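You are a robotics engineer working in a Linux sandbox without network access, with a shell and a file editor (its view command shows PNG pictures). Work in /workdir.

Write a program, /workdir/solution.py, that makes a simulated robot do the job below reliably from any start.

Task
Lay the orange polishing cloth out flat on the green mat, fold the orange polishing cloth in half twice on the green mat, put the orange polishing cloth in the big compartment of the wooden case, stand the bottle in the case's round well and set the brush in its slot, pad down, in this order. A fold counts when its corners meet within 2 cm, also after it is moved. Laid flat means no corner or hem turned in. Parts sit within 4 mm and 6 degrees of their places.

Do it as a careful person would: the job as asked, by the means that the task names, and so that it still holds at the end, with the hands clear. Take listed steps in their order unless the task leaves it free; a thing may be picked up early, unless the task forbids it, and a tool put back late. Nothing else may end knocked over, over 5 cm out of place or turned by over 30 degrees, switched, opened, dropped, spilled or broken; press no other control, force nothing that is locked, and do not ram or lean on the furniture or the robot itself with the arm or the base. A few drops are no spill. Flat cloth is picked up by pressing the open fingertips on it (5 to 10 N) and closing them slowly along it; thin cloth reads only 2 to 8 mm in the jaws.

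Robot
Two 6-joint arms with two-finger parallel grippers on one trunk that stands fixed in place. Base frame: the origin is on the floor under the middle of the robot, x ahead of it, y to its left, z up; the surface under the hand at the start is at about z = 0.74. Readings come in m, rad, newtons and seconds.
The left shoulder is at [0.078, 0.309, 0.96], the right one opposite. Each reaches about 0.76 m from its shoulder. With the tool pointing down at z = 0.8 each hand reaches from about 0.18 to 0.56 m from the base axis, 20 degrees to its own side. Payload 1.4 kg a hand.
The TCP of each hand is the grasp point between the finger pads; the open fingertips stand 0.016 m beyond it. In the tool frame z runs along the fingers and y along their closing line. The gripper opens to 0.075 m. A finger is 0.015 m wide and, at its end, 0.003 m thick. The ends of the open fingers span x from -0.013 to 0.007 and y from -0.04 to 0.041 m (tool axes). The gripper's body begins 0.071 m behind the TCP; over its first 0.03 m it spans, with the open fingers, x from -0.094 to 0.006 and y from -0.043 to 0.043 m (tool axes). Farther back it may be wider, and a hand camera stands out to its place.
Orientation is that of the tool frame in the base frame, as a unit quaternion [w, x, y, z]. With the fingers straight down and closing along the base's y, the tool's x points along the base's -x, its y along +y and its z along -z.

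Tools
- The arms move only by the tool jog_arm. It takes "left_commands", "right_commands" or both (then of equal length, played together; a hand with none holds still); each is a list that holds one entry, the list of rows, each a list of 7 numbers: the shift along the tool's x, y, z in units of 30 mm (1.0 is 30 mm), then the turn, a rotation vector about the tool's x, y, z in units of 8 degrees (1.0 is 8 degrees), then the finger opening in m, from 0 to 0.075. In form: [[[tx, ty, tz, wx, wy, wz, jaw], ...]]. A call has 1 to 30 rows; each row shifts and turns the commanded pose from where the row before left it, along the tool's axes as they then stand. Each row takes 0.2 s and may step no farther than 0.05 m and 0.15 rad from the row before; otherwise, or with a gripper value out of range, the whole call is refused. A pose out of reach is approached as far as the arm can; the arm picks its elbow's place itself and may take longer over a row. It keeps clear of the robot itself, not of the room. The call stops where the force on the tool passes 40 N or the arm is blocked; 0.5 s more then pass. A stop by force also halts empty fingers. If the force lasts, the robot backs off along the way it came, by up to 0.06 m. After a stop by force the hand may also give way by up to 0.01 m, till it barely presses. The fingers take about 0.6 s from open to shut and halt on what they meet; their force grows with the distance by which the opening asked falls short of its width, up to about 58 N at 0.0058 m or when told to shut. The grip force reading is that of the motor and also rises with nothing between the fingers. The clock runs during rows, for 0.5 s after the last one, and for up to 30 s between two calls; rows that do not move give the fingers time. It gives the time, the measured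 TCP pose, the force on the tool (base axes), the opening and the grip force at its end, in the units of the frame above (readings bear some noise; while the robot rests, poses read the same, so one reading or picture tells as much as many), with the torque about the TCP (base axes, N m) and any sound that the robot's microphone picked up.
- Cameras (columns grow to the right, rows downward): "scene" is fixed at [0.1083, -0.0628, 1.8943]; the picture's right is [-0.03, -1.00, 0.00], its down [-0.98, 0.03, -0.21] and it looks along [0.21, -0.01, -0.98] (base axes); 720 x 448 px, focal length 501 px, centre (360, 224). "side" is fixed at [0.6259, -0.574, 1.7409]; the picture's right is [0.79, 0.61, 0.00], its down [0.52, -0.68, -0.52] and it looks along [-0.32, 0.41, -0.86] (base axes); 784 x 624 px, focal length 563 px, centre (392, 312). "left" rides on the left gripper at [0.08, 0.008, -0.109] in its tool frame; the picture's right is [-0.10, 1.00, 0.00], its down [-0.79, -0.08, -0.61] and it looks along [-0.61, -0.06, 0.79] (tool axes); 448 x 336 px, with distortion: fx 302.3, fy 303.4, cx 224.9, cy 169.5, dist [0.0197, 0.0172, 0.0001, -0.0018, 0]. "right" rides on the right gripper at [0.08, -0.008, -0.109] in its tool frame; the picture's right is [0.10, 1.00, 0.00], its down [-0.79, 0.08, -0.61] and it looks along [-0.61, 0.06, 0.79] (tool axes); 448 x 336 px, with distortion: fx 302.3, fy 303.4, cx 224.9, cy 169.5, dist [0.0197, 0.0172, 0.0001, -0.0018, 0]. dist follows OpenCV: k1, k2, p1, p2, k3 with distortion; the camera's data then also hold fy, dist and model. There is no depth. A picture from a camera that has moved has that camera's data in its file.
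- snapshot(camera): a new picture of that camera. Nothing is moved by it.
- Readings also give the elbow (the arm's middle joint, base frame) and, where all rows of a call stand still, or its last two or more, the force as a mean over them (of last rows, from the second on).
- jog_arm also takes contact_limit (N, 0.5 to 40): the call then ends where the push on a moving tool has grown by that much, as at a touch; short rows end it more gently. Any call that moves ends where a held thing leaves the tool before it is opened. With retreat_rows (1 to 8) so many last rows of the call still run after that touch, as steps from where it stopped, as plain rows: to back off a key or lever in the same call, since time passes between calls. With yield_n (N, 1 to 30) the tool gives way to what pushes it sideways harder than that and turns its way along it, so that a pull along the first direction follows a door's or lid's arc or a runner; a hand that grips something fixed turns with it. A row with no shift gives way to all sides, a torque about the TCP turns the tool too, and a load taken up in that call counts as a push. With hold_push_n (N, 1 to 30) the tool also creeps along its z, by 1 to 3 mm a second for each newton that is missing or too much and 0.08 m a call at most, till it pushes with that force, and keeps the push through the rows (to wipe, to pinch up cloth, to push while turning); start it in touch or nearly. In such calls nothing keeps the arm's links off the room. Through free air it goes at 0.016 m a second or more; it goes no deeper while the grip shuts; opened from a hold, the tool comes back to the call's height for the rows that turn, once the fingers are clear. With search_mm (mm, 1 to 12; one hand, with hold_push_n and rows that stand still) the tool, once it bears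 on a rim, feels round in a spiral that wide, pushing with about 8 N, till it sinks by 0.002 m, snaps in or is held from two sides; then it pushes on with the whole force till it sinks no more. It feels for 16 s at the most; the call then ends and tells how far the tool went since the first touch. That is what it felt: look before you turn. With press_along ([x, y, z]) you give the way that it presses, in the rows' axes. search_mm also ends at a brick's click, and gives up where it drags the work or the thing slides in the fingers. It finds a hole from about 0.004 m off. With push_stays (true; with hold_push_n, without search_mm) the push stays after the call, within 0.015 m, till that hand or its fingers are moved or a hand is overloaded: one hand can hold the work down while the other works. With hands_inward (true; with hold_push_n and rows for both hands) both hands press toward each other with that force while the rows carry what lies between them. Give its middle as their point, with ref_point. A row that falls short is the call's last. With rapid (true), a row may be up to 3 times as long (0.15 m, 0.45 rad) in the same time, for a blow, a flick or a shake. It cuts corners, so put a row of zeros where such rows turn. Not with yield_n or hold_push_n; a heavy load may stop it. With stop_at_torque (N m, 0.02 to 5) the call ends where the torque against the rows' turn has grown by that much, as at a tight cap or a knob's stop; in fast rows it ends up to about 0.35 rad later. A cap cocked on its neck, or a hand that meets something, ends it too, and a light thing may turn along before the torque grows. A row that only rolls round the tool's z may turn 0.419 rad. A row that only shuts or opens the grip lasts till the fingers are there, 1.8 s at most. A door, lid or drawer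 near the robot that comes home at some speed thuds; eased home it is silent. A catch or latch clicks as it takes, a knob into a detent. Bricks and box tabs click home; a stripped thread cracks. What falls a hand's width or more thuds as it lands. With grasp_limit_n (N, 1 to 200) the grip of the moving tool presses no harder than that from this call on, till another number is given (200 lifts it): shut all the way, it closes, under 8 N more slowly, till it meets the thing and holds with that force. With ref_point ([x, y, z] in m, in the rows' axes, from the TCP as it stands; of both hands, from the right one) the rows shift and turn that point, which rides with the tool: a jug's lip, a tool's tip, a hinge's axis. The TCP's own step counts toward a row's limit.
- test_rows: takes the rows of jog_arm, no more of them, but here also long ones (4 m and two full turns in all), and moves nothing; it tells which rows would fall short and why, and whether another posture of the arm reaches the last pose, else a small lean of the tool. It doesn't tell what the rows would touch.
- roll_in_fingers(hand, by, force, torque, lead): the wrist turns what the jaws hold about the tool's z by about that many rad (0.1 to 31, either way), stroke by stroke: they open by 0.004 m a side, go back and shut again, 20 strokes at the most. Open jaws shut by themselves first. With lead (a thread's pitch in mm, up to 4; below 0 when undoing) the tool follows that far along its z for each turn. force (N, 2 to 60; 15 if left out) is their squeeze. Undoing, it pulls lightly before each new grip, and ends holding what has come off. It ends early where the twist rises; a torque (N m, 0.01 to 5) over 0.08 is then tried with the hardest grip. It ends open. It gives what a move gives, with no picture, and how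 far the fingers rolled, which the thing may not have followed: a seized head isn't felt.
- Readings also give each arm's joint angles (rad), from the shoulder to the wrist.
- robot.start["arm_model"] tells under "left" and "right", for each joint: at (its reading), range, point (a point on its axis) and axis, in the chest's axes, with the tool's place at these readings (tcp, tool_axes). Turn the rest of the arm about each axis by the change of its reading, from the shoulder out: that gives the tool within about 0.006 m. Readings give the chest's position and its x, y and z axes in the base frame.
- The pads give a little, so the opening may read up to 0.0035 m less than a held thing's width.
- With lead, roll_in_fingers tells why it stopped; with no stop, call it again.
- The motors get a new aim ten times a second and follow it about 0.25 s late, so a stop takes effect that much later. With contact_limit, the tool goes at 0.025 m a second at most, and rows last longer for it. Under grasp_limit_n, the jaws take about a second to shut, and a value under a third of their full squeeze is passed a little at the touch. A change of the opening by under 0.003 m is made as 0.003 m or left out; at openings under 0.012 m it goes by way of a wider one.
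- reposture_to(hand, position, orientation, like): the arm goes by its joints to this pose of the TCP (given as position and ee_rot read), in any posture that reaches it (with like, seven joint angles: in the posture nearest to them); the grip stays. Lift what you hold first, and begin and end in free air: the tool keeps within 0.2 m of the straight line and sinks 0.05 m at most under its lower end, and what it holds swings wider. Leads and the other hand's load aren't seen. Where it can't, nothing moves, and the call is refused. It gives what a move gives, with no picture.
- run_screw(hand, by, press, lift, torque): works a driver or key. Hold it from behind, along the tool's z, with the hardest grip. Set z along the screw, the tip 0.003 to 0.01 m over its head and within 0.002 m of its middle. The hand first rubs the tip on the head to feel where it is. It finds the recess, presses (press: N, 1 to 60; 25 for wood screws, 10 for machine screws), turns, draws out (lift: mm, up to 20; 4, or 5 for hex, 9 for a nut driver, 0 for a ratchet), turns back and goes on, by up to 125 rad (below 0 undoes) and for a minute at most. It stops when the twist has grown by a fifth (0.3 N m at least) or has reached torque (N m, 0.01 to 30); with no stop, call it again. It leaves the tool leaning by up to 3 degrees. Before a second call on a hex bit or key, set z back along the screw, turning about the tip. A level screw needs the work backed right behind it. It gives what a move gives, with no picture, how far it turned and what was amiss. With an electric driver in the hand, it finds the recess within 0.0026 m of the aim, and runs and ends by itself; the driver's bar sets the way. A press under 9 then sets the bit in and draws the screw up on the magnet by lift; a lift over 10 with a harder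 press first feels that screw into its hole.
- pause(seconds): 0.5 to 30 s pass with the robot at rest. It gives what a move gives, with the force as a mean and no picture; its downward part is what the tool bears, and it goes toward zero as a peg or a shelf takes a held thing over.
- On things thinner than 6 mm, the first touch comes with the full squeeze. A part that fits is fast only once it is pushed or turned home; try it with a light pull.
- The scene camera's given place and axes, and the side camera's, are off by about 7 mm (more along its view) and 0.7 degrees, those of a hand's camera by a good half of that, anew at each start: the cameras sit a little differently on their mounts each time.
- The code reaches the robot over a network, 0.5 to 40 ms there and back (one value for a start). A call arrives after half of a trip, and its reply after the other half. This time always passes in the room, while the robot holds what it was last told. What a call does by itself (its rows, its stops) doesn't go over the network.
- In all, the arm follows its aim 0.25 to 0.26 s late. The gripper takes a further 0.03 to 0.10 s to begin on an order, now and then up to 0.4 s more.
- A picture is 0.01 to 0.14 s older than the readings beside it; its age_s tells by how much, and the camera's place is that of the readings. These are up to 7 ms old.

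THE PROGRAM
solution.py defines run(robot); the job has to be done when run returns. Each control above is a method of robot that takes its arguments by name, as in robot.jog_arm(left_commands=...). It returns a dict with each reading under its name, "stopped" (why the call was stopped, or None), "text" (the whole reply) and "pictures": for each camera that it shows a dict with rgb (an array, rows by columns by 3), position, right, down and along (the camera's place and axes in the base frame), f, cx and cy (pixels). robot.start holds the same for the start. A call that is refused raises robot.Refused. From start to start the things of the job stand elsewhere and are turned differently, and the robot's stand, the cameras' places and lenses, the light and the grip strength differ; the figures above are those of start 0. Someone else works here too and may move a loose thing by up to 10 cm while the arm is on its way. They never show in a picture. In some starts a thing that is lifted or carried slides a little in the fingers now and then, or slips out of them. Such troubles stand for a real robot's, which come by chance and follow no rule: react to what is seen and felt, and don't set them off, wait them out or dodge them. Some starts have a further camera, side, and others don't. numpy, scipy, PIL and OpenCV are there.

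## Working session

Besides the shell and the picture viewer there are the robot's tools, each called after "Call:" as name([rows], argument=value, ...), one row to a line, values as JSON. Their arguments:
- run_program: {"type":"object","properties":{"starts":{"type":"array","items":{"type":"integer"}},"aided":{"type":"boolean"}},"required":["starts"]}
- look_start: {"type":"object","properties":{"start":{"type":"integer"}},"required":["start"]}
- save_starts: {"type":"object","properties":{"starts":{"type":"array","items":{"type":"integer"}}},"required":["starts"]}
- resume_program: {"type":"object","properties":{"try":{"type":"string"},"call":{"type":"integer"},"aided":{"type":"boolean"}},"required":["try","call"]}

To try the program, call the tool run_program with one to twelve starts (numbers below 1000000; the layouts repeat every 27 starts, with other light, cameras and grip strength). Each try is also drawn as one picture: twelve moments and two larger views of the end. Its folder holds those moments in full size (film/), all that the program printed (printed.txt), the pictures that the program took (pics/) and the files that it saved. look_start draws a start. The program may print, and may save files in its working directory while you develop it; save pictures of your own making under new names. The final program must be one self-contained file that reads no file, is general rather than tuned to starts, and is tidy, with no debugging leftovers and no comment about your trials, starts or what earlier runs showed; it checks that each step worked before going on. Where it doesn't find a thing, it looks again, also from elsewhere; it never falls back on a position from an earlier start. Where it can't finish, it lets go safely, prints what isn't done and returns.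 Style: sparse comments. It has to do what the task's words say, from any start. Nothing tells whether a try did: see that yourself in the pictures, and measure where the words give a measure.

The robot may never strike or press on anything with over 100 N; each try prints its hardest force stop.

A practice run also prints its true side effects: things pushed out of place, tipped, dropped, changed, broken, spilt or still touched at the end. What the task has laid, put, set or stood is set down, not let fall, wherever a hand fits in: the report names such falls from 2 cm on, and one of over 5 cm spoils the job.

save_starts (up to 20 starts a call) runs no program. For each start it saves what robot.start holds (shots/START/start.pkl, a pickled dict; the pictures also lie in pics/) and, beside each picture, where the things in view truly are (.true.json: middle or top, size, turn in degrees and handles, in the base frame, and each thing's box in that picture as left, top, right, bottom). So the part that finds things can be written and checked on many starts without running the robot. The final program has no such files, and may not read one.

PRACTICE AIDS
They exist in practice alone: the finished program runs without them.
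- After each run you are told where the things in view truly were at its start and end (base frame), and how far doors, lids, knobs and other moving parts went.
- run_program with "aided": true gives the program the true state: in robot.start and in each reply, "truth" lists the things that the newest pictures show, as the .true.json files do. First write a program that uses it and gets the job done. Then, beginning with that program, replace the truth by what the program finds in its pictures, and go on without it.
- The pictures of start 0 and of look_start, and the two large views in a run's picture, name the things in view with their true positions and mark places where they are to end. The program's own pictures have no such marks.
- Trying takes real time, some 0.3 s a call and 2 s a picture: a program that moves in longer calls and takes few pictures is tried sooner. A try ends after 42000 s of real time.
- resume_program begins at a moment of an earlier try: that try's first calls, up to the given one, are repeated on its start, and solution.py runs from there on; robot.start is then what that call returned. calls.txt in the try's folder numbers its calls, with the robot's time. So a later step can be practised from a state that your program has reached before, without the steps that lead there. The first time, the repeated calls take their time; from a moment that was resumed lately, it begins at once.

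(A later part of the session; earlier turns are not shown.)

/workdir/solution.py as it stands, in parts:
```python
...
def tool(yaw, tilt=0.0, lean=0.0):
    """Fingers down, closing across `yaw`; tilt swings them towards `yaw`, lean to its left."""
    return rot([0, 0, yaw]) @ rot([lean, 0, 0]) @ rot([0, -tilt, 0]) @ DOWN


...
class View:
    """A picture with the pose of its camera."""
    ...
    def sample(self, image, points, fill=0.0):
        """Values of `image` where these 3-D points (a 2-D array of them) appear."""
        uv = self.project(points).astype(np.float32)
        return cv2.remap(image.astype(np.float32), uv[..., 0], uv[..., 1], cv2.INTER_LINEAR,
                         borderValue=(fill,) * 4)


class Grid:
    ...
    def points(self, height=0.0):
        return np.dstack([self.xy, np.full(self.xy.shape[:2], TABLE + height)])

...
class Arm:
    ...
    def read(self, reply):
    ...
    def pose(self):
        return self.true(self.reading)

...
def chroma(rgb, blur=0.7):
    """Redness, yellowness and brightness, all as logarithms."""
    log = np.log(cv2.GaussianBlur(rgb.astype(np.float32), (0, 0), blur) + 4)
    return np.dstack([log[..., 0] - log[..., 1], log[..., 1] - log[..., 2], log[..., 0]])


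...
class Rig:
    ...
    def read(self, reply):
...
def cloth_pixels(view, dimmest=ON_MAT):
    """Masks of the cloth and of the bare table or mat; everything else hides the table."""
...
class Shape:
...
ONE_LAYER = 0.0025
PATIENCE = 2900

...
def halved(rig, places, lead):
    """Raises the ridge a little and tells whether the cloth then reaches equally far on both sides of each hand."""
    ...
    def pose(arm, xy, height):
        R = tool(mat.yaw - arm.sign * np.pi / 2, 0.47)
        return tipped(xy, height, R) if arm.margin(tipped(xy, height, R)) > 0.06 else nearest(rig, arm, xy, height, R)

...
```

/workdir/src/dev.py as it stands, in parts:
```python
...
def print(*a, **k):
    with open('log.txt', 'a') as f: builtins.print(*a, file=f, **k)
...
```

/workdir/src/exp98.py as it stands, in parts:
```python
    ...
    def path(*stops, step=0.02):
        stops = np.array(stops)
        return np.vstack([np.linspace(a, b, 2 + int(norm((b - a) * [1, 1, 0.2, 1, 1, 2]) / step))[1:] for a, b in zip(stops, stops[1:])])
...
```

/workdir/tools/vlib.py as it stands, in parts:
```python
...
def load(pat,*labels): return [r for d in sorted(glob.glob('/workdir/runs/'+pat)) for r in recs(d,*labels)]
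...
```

```bash
cd /workdir && python3 - <<'E'
import ast
src=open('solution.py').read(); t=ast.parse(src); L=src.splitlines()
for n in t.body:
    if isinstance(n,ast.FunctionDef):
        body='\n'.join(L[n.lineno-1:n.end_lineno])
        if 'did not get hold of the cloth' in body or n.name in('scoop','pinch','run') or 'misses' in body:
            print(body); print()
E
```

```text
def nearest(rig, arm, xy, height, R, beside=None):
    """Fingertips at this place, the tool turned from R no more than joints, trunk and the other hand's pose demand."""
    ideal = tipped(xy, height, R)
    shift, turned = arm.nominal(ideal)[0] - ideal[0], arm.nominal(ideal)[1]

    def misses(change):
        pose = tipped(xy, height, rot(change) @ R)
        room = apart({arm: pose, rig.other(arm): beside}) - 0.03 if beside else 0
        slack = arm.joints((pose[0] + shift, rot(change) @ turned))[1] - 0.12
        return np.r_[change * [1, 1, 1.5], 15 * np.minimum(np.r_[slack, 6 * clearance(rig, pose), 6 * room], 0)]

    return tipped(xy, height, rot(least_squares(misses, np.zeros(3), xtol=1e-3).x) @ R)

def pinch(rig, places, gap=GAP, push=6.0, floor=0.0, ease=0.0):
    """Each arm presses its open fingertips on the cloth at its (xy, orientation) and shuts them.
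    At the opening `ease` they stop pressing: the ridge then stands, and stays in their middle."""
    def bear(steps):
        rig.send({arm: [(arm.pressing(tipped(xy, floor, R), force), jaw) for force, jaw in steps]
                  for arm, (xy, R) in places.items()})

    down = {arm: [tipped(xy, floor + h, R) for h in (0.03, 0.008)] for arm, (xy, R) in places.items()}
    if not rig.move(down, speed=0.12, jaw=gap):
        return None
    bear([(force, gap) for force in np.linspace(0, push, 4)])
    if ease:
        bear([(push, jaw) for jaw in np.linspace(gap, ease, int((gap - ease) / 0.005) + 1)[1:]] + [(LIGHT, ease)] * 3)
        bear([(LIGHT, jaw) for jaw in np.linspace(ease, 0, 5)[1:]])
    else:
        rig.grip(list(places), 0, 4 if gap < 0.061 and push < 9 else 12)
    rig.move({arm: tipped(xy, floor + 0.015, R) for arm, (xy, R) in places.items()}, speed=0.1)
    return all([clasps(arm) for arm in places])

def scoop(rig, shape):
    """The right hand pins the folded cloth close to its crease while a finger of the left one slides under it.
    Unlike a pinch, this takes all layers and does not shift them."""
    arm, pin = rig.arms
    centre, yaw, _ = shape.misfit(SQUARE)
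    outward = way(yaw + np.pi / 2)
    crease = rim(shape, centre, outward)
    tools = [tool(yaw + skew, 0, -SHOVEL) for skew in np.arange(0, 0.45, 0.05)]
    R = next((R for R in tools if arm.margin((at(crease - BITE * outward) - R @ toe(arm, MOUTH), R)) > 0.08), None)
    must(R is not None, "the cloth is out of reach")

    def shovel(out, height, width=MOUTH):
        return at(crease + out * outward, height) - R @ toe(arm, width), R

    def pinning(height):
        return tipped(crease - 0.042 * outward, height, tool(yaw + np.pi / 2, 0.45))

    must(rig.swing({arm: shovel(0.04, 0.07), pin: pinning(0.07)}, jaw=OPEN))
    must(unmoved(rig.look(pin), shape), "the cloth has been moved")
    arm.jaw = MOUTH
    must(rig.move({arm: [shovel(0.015, h) for h in (0.03, 0.008)], pin: [pinning(h) for h in (0.03, 0.008)]}, speed=0.1))
    rig.send({pin: [(pin.pressing(pinning(0.003), 4), OPEN)],
              arm: [(arm.pressing(shovel(out, 0), 1.5, toe(arm, MOUTH)), MOUTH)
                    for out in np.r_[0.015, 0.015, np.linspace(0.015, -BITE, 6), -BITE]]})
    rig.send({arm: [(arm.nominal(shovel(-BITE, 0.002, width)), width) for width in (0.03, 0.02, 0.01, 0, 0, 0)]})
    rig.move({pin: [pinning(h) for h in (0.01, 0.05)]}, speed=0.12)
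    rig.park(pin)
    if not (clasps(arm) and FOUR_LAYERS - 0.0003 * max(rig.misses - 1, 0) < arm.width < BUNCHED):
        unclasp(rig, [arm], 0.012)
        rig.move({arm: [shovel(0.01, h, 0.012) for h in (0.004, 0.04)]}, speed=0.1)
        raise Setback("the left hand did not get under all layers")
    return crease - BITE * outward

def fetch(rig):
    """Takes hold of the cloth if it lies in the case or on top of it."""
    arm = rig.left
    for vigour in range(3):
        rig.park()
        on_table = survey(rig).area
        shape = on_case(rig)[1]
        middle = np.abs((shape.grid.xy - rig.case.point(BAY)) @ rig.case.R[:2, :2]).max(-1) < 0.045
        if shape.area > 0.001 and shape.depth()[middle].max() > 0.02:
            spot = shape.deepest(middle), FLOOR
        elif shape.area > 0.001 and on_table < 0.003 and shape.depth().max() > 0.015:
            spot = shape.deepest(), RIM
        else:
            return False
        if take_top(rig, [arm], *spot, vigour):
            return True
        release(rig, [arm])
    raise Setback("the left hand did not get hold of the cloth")

def advance(rig, step, shape, size, within):
    """Tries the step as long as the cloth's outline is of this size; returns the outline that comes of it."""
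    for misses in range(7):
        rig.misses = misses
        must(shape.fits(size, within), "the cloth lies askew")
        done = False
        try:
            step(rig, shape)
            done = True
        except Setback as setback:
            must(not any(arm.holding for arm in rig.arms), setback)
        release(rig, rig.arms)
        shape = survey(rig)
        if done:
            return shape
    raise Setback("the hands did not get hold of the cloth")

def run(robot):
    rig, left_over = Rig(robot), None
    try:
        for left_over in job(rig):
            pass
        print("The cloth, the bottle and the brush are in the case.")
    except (Failed, robot.Refused, *UNCLEAR) as trouble:
        print("Not put away: %s (%s)." % (left_over, trouble))
    for _ in range(2):
        with suppress(Failed, robot.Refused):
            return put_down(rig)
```

```bash
cd /workdir && sed -n '1125,1168p;1356,1397p;1495,1610p;1810,1833p;1913,1948p' solution.py
```

```text
def take(rig, corners, gap=GAP, slack=0.7, single=False):
    """Each arm pinches its corner (xy, inward, turn), the ridge being turned from the corner's middle line."""
    depth = dict.fromkeys(corners, 0.0)

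    def places(arms):
        found = {}
        for arm in arms:
            xy, inward, turn = corners[arm]
            xy, ridge = xy + depth[arm] * inward, heading(inward) + turn
            spot = inside(xy, inward, way(ridge + np.pi / 2), gap)
            R = pinch_tool(rig, arm, spot, ridge, slack, 0.3 * (len(corners) - 1))
            R = pinch_tool(rig, arm, spot, ridge, 1.5, 0.3) if R is None else R
            if R is None:
                return None
            found[arm] = inside(xy, inward, R[:2, 1], gap), R
            arm.body = wrap(heading(inward) - facing(R))
        return found

    corners = dict(corners)
    for attempt in range(3):
        arms = [arm for arm in corners if not arm.holding]
        plan = places(arms)
        if plan is None or not hover(rig, {arm: ((xy + corners[arm][0]) / 2, R) for arm, (xy, R) in plan.items()}, gap):
            return False
        for arm in arms:
            seen = closer(rig, arm, *corners[arm][:2])
            if seen is None:
                return False
            corners[arm] = (*seen, corners[arm][2])
        plan = places(arms)
        if plan is None:
            return False
        if pinch(rig, plan, gap) is None:
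            return False
        again = [arm for arm in arms if not arm.holding or single and attempt < 2 and arm.width > ONE_LAYER]
        if not again:
            return True
        gap = min(gap + 0.01 * any(not arm.holding for arm in again), 0.06)
        for arm in again:
            depth[arm] += 0.02 * bool(arm.holding)
        let_go(rig, again, gap)
    return False


def is_flat(rig, shape):
    centre, yaw, misfit = shape.misfit(FLAT, rig.curl)
    return (misfit < 0.0065 and abs(yaw - rig.mat.yaw) < 0.12 and abs(rig.mat.local(centre)[1] - lane(rig)) < 0.02
            and (np.abs(rig.mat.local(shape.ring)) < MAT_HALF).all()
            and shape.chamfer(FLAT) < 0.007 + min(rig.curl, CURLED))


def slide_near(rig, shape):
    """Brings the cloth's far corners within reach."""
    corners, inner = shape.box()[0], shape.grid.xy[shape.depth() > 0.018]
    back = rot([0, 0, np.pi / 2 - heading(corners[1, 1] - corners[1, -1])])[:2, :2]
    strokes = {}
    for arm in rig.arms:
        spots = inner[workable(rig, arm, inner)]
        must(len(spots), "the cloth is out of reach")
        xy = spots[np.argmin(np.linalg.norm(spots - 0.4 * corners[-1, arm.sign] - 0.6 * corners[1, arm.sign], axis=1))]
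        x, y = back @ (xy - (corners[1, 1] + corners[1, -1]) / 2)
        strokes[arm] = xy, rig.mat.point(max(0.03 + x, rig.edge + 0.015), np.clip(lane(rig) / 2 + y, -0.2, 0.14))
    stroke(rig, strokes)
    shape = survey(rig)
    must(shape.area > 0.001, "the cloth is hidden")
    return shape


def relay(rig, shape, again):
    """Takes a half spread cloth by the hem that shows best and lays it anew. Large flaps fall open as it hangs;
    small ones that are tucked under come on top when it is turned over."""
    frame = cv2.boxPoints(cv2.minAreaRect(shape.ring.astype(np.float32)))
    lacks = {key: np.linalg.norm(frame - xy, axis=1).min() for key, xy in shape.box()[0].items()}
    end = -1 if max(lacks[1, 1], lacks[1, -1]) > max(0.04, lacks[-1, 1], lacks[-1, -1]) else 1
    corners = (slide_near(rig, shape) if end > 0 else shape).box()[0]
    ahead = heading(corners[end, 1] - corners[end, -1]) + end * np.pi / 2
    turns = {arm: end * arm.sign * np.pi / 4 for arm in rig.arms}
    must(take(rig, {arm: (corners[end, arm.sign], way(ahead + turn), turn) for arm, turn in turns.items()}, slack=0.6),
         "the hands did not get hold of the corners")
    if again and end < 0:
        lay_away(rig, np.pi / 4)
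        release(rig, rig.arms)
    else:
        lay_flat(rig, np.pi / 2 + end * np.pi / 4)


def spread(rig, layered):
    """Works the cloth open till it lies flat. Flaps that are tucked under come on top as it is turned over."""
    tried, relays, trails = [], 0, 0
    rig.curl = max(rig.curl - 0.003, 0.003)
    while rig.time < PATIENCE:
        try:
            holder = next((arm for arm in rig.arms if arm.holding), None)
            if holder and trails < 3:
                release(rig, [rig.other(holder)])
                relays, trails = 0, trails + 1
                layered = not take_tail(rig, holder)
                if not layered:
                    open_out(rig, holder)
            put_down(rig)
            trails, shape = 0, search(rig)
            if shape is None:
                continue
            local = rig.mat.local(shape.ring)
            if local[:, 0].min() < rig.edge + 0.008 and np.abs(local[:, 1]).max() < 0.25:
                shape = draw_up(rig, shape)
                must(shape.area > 0.001, "the cloth is hidden")
            if shape.area > 0.6 * layered * SIDE ** 2 and norm(shape.centre - rig.mat.centre) < 0.17:
                shape = smooth(rig, shape)
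            if is_flat(rig, shape):
                return shape
            if shape.misfit(FLAT, KINKED)[2] < 0.01:
                rig.curl = min(rig.curl + 0.003, KINKED)
            if shape.area > 0.53 * SIDE ** 2 and relays < 4:
                relays += 1
                relay(rig, shape, relays % 2 == 0)
            elif not (layered and take_top(rig, rig.arms[::-1], shape.deepest())):
                release(rig, rig.arms)
                layered = not first_hold(rig, survey(rig) if layered else shape, tried)
        except (Setback, *UNCLEAR) as setback:
            print("Trying again:", setback)
    raise Failed("the cloth would not lie flat")


# ---------------------------------------------------------------- folding and packing the cloth

FOUR_LAYERS, PLEATED, BUNCHED = 0.00278, 0.00235, 0.006
MEETING = 0.0185
LOOSE = 0.006  # corners that still stand up from the folding look this much farther apart
SHOVEL, BITE, MOUTH = 1.05, 0.026, 0.04
BRINK = (-0.04, 0.07), (-0.015, 0.04), (0.03, 0.028)
ALONG = np.arange(0.031, 0.061, 0.001)


def unmoved(view, shape):
    """Whether a hand's camera still finds the cloth where the survey did."""
    cloth, bare = (view.sample(mask, shape.grid.points(height)) > 0.5
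                   for mask, height in zip(cloth_pixels(view), (0.01, 0.002)))
    depth = shape.depth()
    steep = np.linalg.norm(shape.grid.xy - view.pos[:2], axis=-1) < 1.6 * (view.pos[2] - TABLE)
    wrong = steep & bare & (depth > 0.012) | largest(steep & cloth) & (depth < -0.015) & (depth > -0.035)
    return wrong.sum() * shape.grid.step ** 2 < 0.001


def halved(rig, places, lead):
    """Raises the ridge a little and tells whether the cloth then reaches equally far on both sides of each hand."""
    rig.move({arm: tipped(xy, 0.03, R) for arm, (xy, R) in places.items()}, speed=0.08, rest=1)
    spans = []
    for arm in places:
        view, grip, yaw = rig.look(arm), tip(arm)[:2] + lead, facing(arm.pose[1])
        for side in (1, -1):
            points = np.array([[at(grip + t * way(yaw) + s * way(yaw + side * np.pi / 2), 0.002)
                                for s in np.arange(0.05, 0.135, 0.001)] for t in np.arange(0, 0.025, 0.003)])
            spans.append(0.05 + 0.001 * np.median(view.sample(cloth_pixels(view)[0], points).sum(1)))
    return np.ptp(spans) < 0.0145


def take_middle(rig, shape):
    """Both hands pinch the cloth's middle line, each on its own side."""
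    corners = shape.box()[0]
    hems = {side: (corners[1, side] + corners[-1, side]) / 2 for side in (1, -1)}
    centre, across = (hems[1] + hems[-1]) / 2, unit(hems[1] - hems[-1])
    centre = (rim(shape, centre, across) + rim(shape, centre, -across)) / 2
    lead = 0.0025 * way(heading(across) - np.pi / 2)
    places = {arm: (centre - lead + arm.sign * 0.076 * across, tool(heading(-arm.sign * across), 0.47)) for arm in rig.arms}
    if min(arm.margin(tipped(xy, 0, R)) for arm, (xy, R) in places.items()) < 0.04:
        near = {arm: corners[-1, arm.sign] + 0.014 * np.array([1, -arm.sign]) for arm in rig.arms}
        stroke(rig, {arm: (xy, xy + [-0.022, 0.004]) for arm, xy in near.items()})
        raise Setback("the cloth was out of reach")
    above = {arm: tipped(centre + arm.sign * 0.116 * across, 0.06, R) for arm, (xy, R) in places.items()}
    must(rig.swing(above, jaw=GAP))
    must(all(unmoved(rig.look(arm), shape) for arm in places), "the cloth has been moved")
    if not (pinch(rig, places, ease=0.019) and halved(rig, places, lead)):
        iron(rig, places, GAP + 0.004, 2.4)
        raise Setback("the pinch missed the middle")


def fold_once(rig, shape):
    """Both hands lift the cloth by its middle line and draw it over the table's edge, one half on the other."""
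    mat = rig.mat
    take_middle(rig, shape)
    span, (x, y) = between(rig) + 0.006, mat.local((tip(rig.left) + tip(rig.right)) / 2)
    crease = np.clip(mat.local([0.48, 0])[0], -0.005, 0.05) - 0.015 - 0.012 * remote(rig)

    def pose(arm, xy, height):
        R = tool(mat.yaw - arm.sign * np.pi / 2, 0.47)
        return tipped(xy, height, R) if arm.margin(tipped(xy, height, R)) > 0.06 else nearest(rig, arm, xy, height, R)

    def go(path, y=lane(rig), span=span, **options):
        goals = {arm: [pose(arm, mat.point(x, y + arm.sign * span / 2), height) for x, height in path] for arm in rig.arms}
        must(rig.move(goals, **options) or not rig.left.holding)

    go([(x - 0.01, 0.06), (x - 0.06, 0.14)], y, speed=0.1)
    go([(rig.edge - 0.045, 0.14)], rest=2)
    go([*[(rig.edge + s, height) for s, height in BRINK], (rig.edge + 0.075, 0.004), (crease, 0.004)], speed=0.12, rest=1)
    rig.left.holding = rig.right.holding = 0.0
    go([(crease + 0.012, 0.008)], speed=0.06, jaw=0.02, rest=2)
    go([(crease + 0.045, 0.01), (crease + 0.055, 0.05)], speed=0.06, jaw=OPEN)
    go([(crease, 0.08)], span=0.23)


def toe(arm, width):
def tow(rig, arm, path):
    """Draws the cloth by the crease in the jaws through (x, y, height, lean); the hand turns as the cloth trails."""
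    last, course, poses = np.r_[tip(arm), path[0][3]], facing(arm.aim[1]) + arm.sign * np.pi / 2, []
    for stop in path:
        for *xy, height, lean in np.linspace(last, stop, int(norm(stop[:3] - last[:3]) / 0.018) + 2)[1:]:
            course = heading(xy - last[:2] + 0.08 * way(course))
            poses.append(nearest(rig, arm, xy, height, tool(course - arm.sign * np.pi / 2, 0, -arm.sign * lean)))
            last = np.r_[xy, height, lean]
    must(rig.move({arm: poses}, speed=0.1))


def pack(rig, shape):
    """The left hand tows the cloth over the case's rim into the bay; hanging free, its layers would fan out."""
    arm, case = rig.left, rig.case
    grip = scoop(rig, shape)
    path = (-0.185, 0.048, 0.9), (-0.05, 0.048, 0.7), (0.0, 0.034, 0.6), (0.046, 0.022, 0.5)
    tow(rig, arm, [np.r_[grip + [0, 0.03], 0.025, SHOVEL],
                   *(np.r_[case.point(BAY + [-0.008, s]), height, lean] for s, height, lean in path)])
    yaw = heading(case.R[:, 1]) - np.pi / 2
    unclasp(rig, [arm], 0.018)
    rig.move({arm: [nearest(rig, arm, case.point(BAY + [-0.008, s]), height, tool(yaw, 0, -lean))
                    for s, height, lean in ((0.06, 0.028, 0.3), (0.07, 0.06, 0.3), (0.06, 0.1, 0.3))]}, speed=0.08)


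def fold_and_pack(rig, shape):
    shape = advance(rig, fold_once, shape, FLAT, 0.012 + rig.curl)
    shape = advance(rig, fold_twice, shape, STRIP, 0.016)
    gap = gap_on_mat(rig, shape, (-1, 1))
    if gap > MEETING:
        shape = advance(rig, flatten, shape, SQUARE, 0.03)
        gap = gap_on_mat(rig, shape, (-1, 1))
    must(gap < MEETING + LOOSE, "the corners do not meet")
    for _ in range(2):
        shape = advance(rig, turn, shape, SQUARE, 0.03)
    must(gap < MEETING or gap_on_mat(rig, shape, (1, -1)) < MEETING + 0.001, "the corners do not meet")
    locate_case(rig)
    advance(rig, pack, shape, SQUARE, 0.03)
    must(is_packed(rig), "the cloth does not lie folded in the case")


def put_cloth_away(rig):
    layered = False
    while True:
        try:
            shape = spread(rig, layered)
            return fold_and_pack(rig, shape)
        except (Setback, *UNCLEAR) as setback:
            print("Spreading the cloth anew:", setback)
        layered = True
        if not any(arm.holding for arm in rig.arms):
            with suppress(Setback, *UNCLEAR):
                fetch(rig)


# ---------------------------------------------------------------- seeing the case, the bottle and the brush

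TRAY, FLOOR, FRAME, RIM = 0.005, 0.010, 0.0205, 0.031
WELL, SLOT, BAY = np.array([0.0555, -0.0855]), np.array([-0.0275, -0.0855]), np.array([0.0, 0.03])
TRAY_CENTRE, TRAY_HALF = np.array([0.0, 0.042]), np.array([0.0975, 0.1675])
```

```bash
cd /workdir && timeout 40 python3 - <<'E'
import glob,os,cv2,numpy as np
def pics(d,c): return sorted(glob.glob(f'runs/271_start{d}/pics/*_{c}.png'),key=lambda p:int(os.path.basename(p).split('_')[0]))
row=[]
for p in pics(1015,'left')[-14::4][:4]:
    im=cv2.resize(cv2.imread(p),(400,300)); cv2.putText(im,os.path.basename(p),(4,16),0,.5,(0,255,255),1); row.append(im)
T={int(l.split()[0]):float(l.split()[1]) for l in open('runs/271_start1019/calls.txt') if l.split() and l.split()[0].isdigit()}
S=[p for p in pics(1019,'scene') if 1620<T.get(int(os.path.basename(p).split('_')[0]),0)<1760 or 2080<T.get(int(os.path.basename(p).split('_')[0]),0)<2400]
S=[S[i] for i in np.linspace(0,len(S)-1,20).astype(int)]
t=[]
for p in S:
    im=cv2.resize(cv2.imread(p)[120:280,20:340],(320,160)); n=int(os.path.basename(p).split('_')[0]); cv2.putText(im,f'{n} {T[n]:.0f}s',(4,14),0,.5,(0,255,255),1); t.append(im)
cv2.imwrite('last.png',np.vstack([np.hstack(row)]+[np.hstack(t[i:i+5]) for i in range(0,20,5)]))
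E
sed -n '884,897p' solution.py; grep -n "unmoved(" solution.py; grep -n "misses" solution.py | head
```

```text
def grow(mask, size):
    return cv2.dilate(mask.astype(np.uint8), np.ones((size, size), np.uint8)) > 0


def cloth_pixels(view, dimmest=ON_MAT):
    """Masks of the cloth and of the bare table or mat; everything else hides the table."""
    red, yellow, light = np.moveaxis(chroma(view.rgb) - view.wood, -1, 0)
    cloth = (red > 0.09 + 0.3 * np.maximum(yellow, 0)) & (light > dimmest)
    mat = red < -0.42
    border = grow(cloth, 5) & grow(mat, 5)
    cloth |= border & (red > -0.1) & (yellow > -0.25) & ~grow(~cloth & ~border & (np.abs(red) < 0.1), 3)
    bare = (mat | border | (np.abs(red - 0.3 * yellow) < 0.1) & (yellow > -0.17) & (light > -1.1)) & ~cloth
    return cloth & (view.hidden == 0), bare & (view.hidden == 0)

1543:def unmoved(view, shape):
1580:    must(all(unmoved(rig.look(arm), shape) for arm in places), "the cloth has been moved")
1659:    must(unmoved(rig.look(helper), shape), "the cloth has been moved")
1762:    must(rig.swing({arm: pose(0, 0.07)}, jaw=OPEN) and unmoved(rig.look(arm), shape), "the cloth has been moved")
1794:    must(unmoved(rig.look(pin), shape), "the cloth has been moved")
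314:            misses = []
318:                misses.append(np.abs(r))
338:        self.fit = np.median(np.concatenate(misses))
486:        self.misses = 0
741:    def misses(change):
747:    return tipped(xy, height, rot(least_squares(misses, np.zeros(3), xtol=1e-3).x) @ R)
1803:    if not (clasps(arm) and FOUR_LAYERS - 0.0003 * max(rig.misses - 1, 0) < arm.width < BUNCHED):
1897:    for misses in range(7):
1898:        rig.misses = misses
```

View /workdir/last.png

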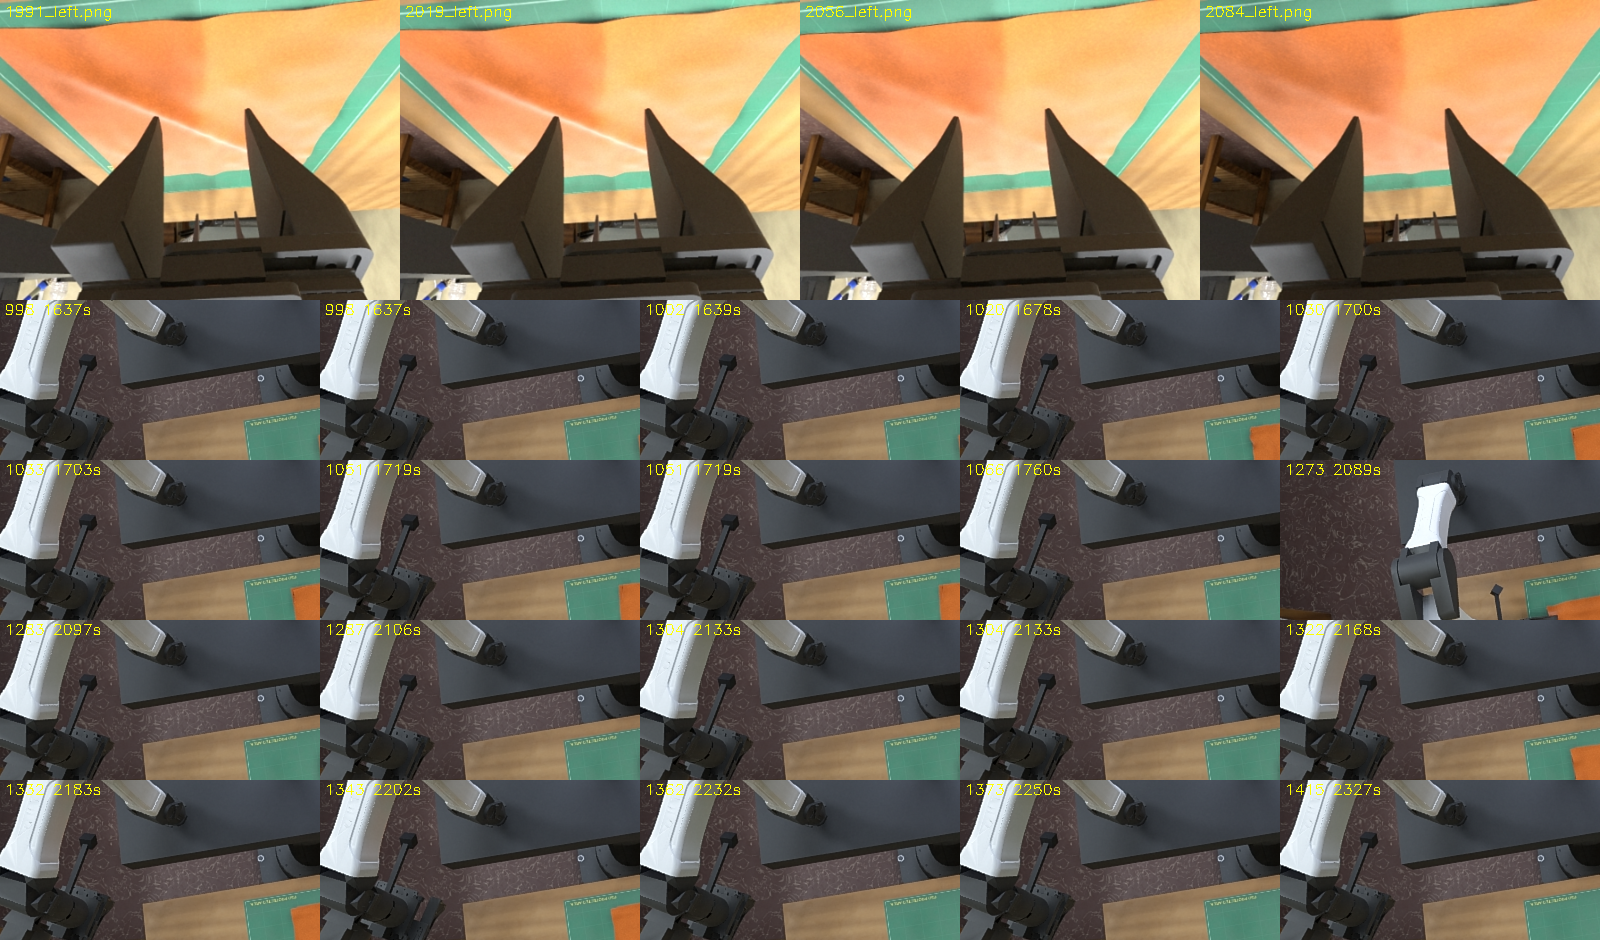

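```bash
cd /workdir && grep -n -A16 "^class View" solution.py; grep -n -A4 "^def chroma" solution.py; grep -n "\.wood\b" solution.py; python3 - <<'E'
s=open('final_271.py').read()
def sub(a,b):
    global s
    assert s.count(a)==1,a
    s=s.replace(a,b)
sub("PATIENCE = 2900","PATIENCE = 6000")
sub('''def unmoved(view, shape):
    """Whether a hand's camera still finds the cloth where the survey did."""
    cloth, bare = (view.sample(mask, shape.grid.points(height)) > 0.5
                   for mask, height in zip(cloth_pixels(view), (0.01, 0.002)))
''','''def glare(view):
    """Pixels whose red is clipped: cloth and wood look alike there."""
    red, green = view.rgb[..., 0].astype(float), view.rgb[..., 1].astype(float)
    return (red > 245) & (red > green + 15) & (view.hidden == 0)


def unmoved(view, shape):
    """Whether a hand's camera still finds the cloth where the survey did."""
    cloth, bare = cloth_pixels(view)
    cloth, bare = (view.sample(mask, shape.grid.points(height)) > 0.5
                   for mask, height in ((cloth, 0.01), (bare & ~glare(view), 0.002)))
''')
sub("view.sample(cloth_pixels(view)[0], points).sum(1)))\n    return np.ptp(spans)","view.sample(cloth_pixels(view)[0] | glare(view), points).sum(1)))\n    return np.ptp(spans)")
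open('cand.py','w').write(s)
import cand,cv2,numpy as np,glob,types,os
out=[]
P=['runs/271_start1015/pics/1991_left.png','runs/271_start1015/pics/2084_left.png']
for d in (1012,1013,1014,1018,1021,1022):
    L=sorted(glob.glob(f'runs/271_start{d}/pics/*_left.png'),key=lambda p:int(os.path.basename(p).split('_')[0])); L=L[len(L)//4:len(L)*2//3][:14]
    P.append(max(L,key=lambda p:(cv2.imread(p)[...,2]>245).mean()))
for p in P:
    im=cv2.imread(p); v=types.SimpleNamespace(rgb=im[...,::-1],hidden=np.zeros(im.shape[:2],np.uint8))
    g=cand.glare(v); o=im.copy(); o[g]=o[g]//2+np.uint8([127,0,127]); out.append(cv2.resize(o,(360,270))); print(p[5:],g.dtype,round(g.mean(),3))
cv2.imwrite('last2.png',np.vstack([np.hstack(out[:4]),np.hstack(out[4:])]))
E
```

```text
81:class View:
82-    """A picture with the pose of its camera."""
83-
84-    def __init__(self, pic):
85-        self.rgb = np.asarray(pic["rgb"])
86-        self.pos = np.array(pic["position"], float)
87-        axes = np.array([pic["right"], pic["down"], pic["along"]], float).T
88-        self.R = Rotation.from_matrix(axes).as_matrix()
89-        self.K = np.array([[pic["f"], 0, pic["cx"] - 0.5],
90-                           [0, pic.get("fy", pic["f"]), pic["cy"] - 0.5], [0, 0, 1]], float)
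91-        self.dist = np.array(pic.get("dist", np.zeros(5)), float)
92-        self.hidden = np.zeros(self.rgb.shape[:2], np.uint8)
93-
94-    def hide(self, points):
95-        hull = cv2.convexHull(np.round(self.project(points)).astype(np.int32))
96-        cv2.fillConvexPoly(self.hidden, hull, 1)
97-        cv2.polylines(self.hidden, [hull], True, 1, 4)
368:def chroma(rgb, blur=0.7):
369-    """Redness, yellowness and brightness, all as logarithms."""
370-    log = np.log(cv2.GaussianBlur(rgb.astype(np.float32), (0, 0), blur) + 4)
371-    return np.dstack([log[..., 0] - log[..., 1], log[..., 1] - log[..., 2], log[..., 0]])
372-
483:        self.wood = {}
587:        view.wood = self.wood.get(name)
645:            self.wood[name] = self.mat.table_colour([view])
657:            self.wood[arm.side] = self.mat.table_colour(views)
890:    red, yellow, light = np.moveaxis(chroma(view.rgb) - view.wood, -1, 0)
1628:    red = view.sample(chroma(view.rgb)[..., 0] - view.wood[0], points)
2035:        return np.median(view.sample(chroma(view.rgb) - view.wood, (self.p + points @ self.R.T)[None])[0], 0)
2100:    return grid, np.moveaxis(view.sample(chroma(view.rgb) - view.wood, grid.points(height), np.nan), -1, 0)
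271_start1015/pics/1991_left.png bool 0.393
271_start1015/pics/2084_left.png bool 0.271
271_start1012/pics/252_left.png bool 0.025
271_start1013/pics/057_left.png bool 0.0
271_start1014/pics/057_left.png bool 0.0
271_start1018/pics/057_left.png bool 0.0
271_start1021/pics/057_left.png bool 0.0
271_start1022/pics/199_left.png bool 0.0
```

View /workdir/last2.png

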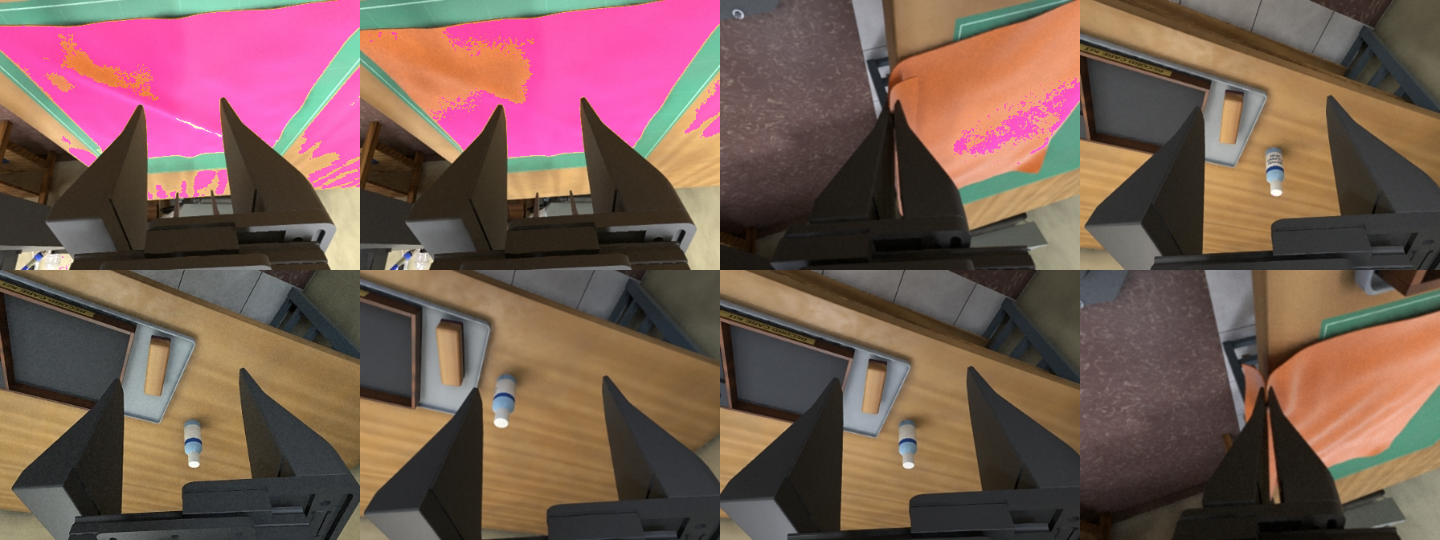

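```bash
cd /workdir && timeout 40 python3 - <<'E' && cp cand.py solution.py
import cand,final_271 as old,cv2,json,numpy as np,types
p='runs/271_start1015/pics/2084_left'
pic=json.load(open(p+'.json')); pic['rgb']=cv2.imread(p+'.png')[...,::-1].copy()
for m in (old,cand):
    v=m.View(pic); v.wood=np.median(m.chroma(v.rgb)[170:200,410:440].reshape(-1,3),0)
    xs,ys=np.meshgrid(np.arange(.2,.65,.002),np.arange(-.3,.15,.002),indexing='ij'); xy=np.dstack([xs,ys])
    grid=types.SimpleNamespace(xy=xy,step=.002,points=lambda h:np.dstack([xy,np.full(xs.shape,.74+h)]))
    shape=types.SimpleNamespace(grid=grid,depth=lambda:.12-np.abs(xy-[.413,-.076]).max(-1))
    c,b=m.cloth_pixels(v)
    if m is cand: b=b&~m.glare(v)
    class A: pose=(np.array([.413,0,.786]),m.tool(-np.pi/2,.47))
    a=A(); rig=types.SimpleNamespace(move=lambda *x,**k:True,look=lambda arm:v)
    print(m.__name__,'cloth taken for bare:',round(b[40:110,240:400].mean(),2),'unmoved',m.unmoved(v,shape),'halved runs',m.halved(rig,{a:(a.pose[0][:2],a.pose[1])},np.zeros(2)))
E
python3 -c "import solution; print('import ok', solution.PATIENCE)"; diff final_271.py solution.py; grep -n "open(\|truth\|pickle\|imwrite" solution.py
```

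```text
final_271 cloth taken for bare: 0.48 unmoved False halved runs False
cand cloth taken for bare: 0.01 unmoved True halved runs False
import ok 6000
1072c1072
< PATIENCE = 2900
---
> PATIENCE = 6000
1542a1543,1548
> def glare(view):
>     """Pixels whose red is clipped: cloth and wood look alike there."""
>     red, green = view.rgb[..., 0].astype(float), view.rgb[..., 1].astype(float)
>     return (red > 245) & (red > green + 15) & (view.hidden == 0)
> 
> 
1544a1551
>     cloth, bare = cloth_pixels(view)
1546c1553
<                    for mask, height in zip(cloth_pixels(view), (0.01, 0.002)))
---
>                    for mask, height in ((cloth, 0.01), (bare & ~glare(view), 0.002)))
1562c1569
<             spans.append(0.05 + 0.001 * np.median(view.sample(cloth_pixels(view)[0], points).sum(1)))
---
>             spans.append(0.05 + 0.001 * np.median(view.sample(cloth_pixels(view)[0] | glare(view), points).sum(1)))
```

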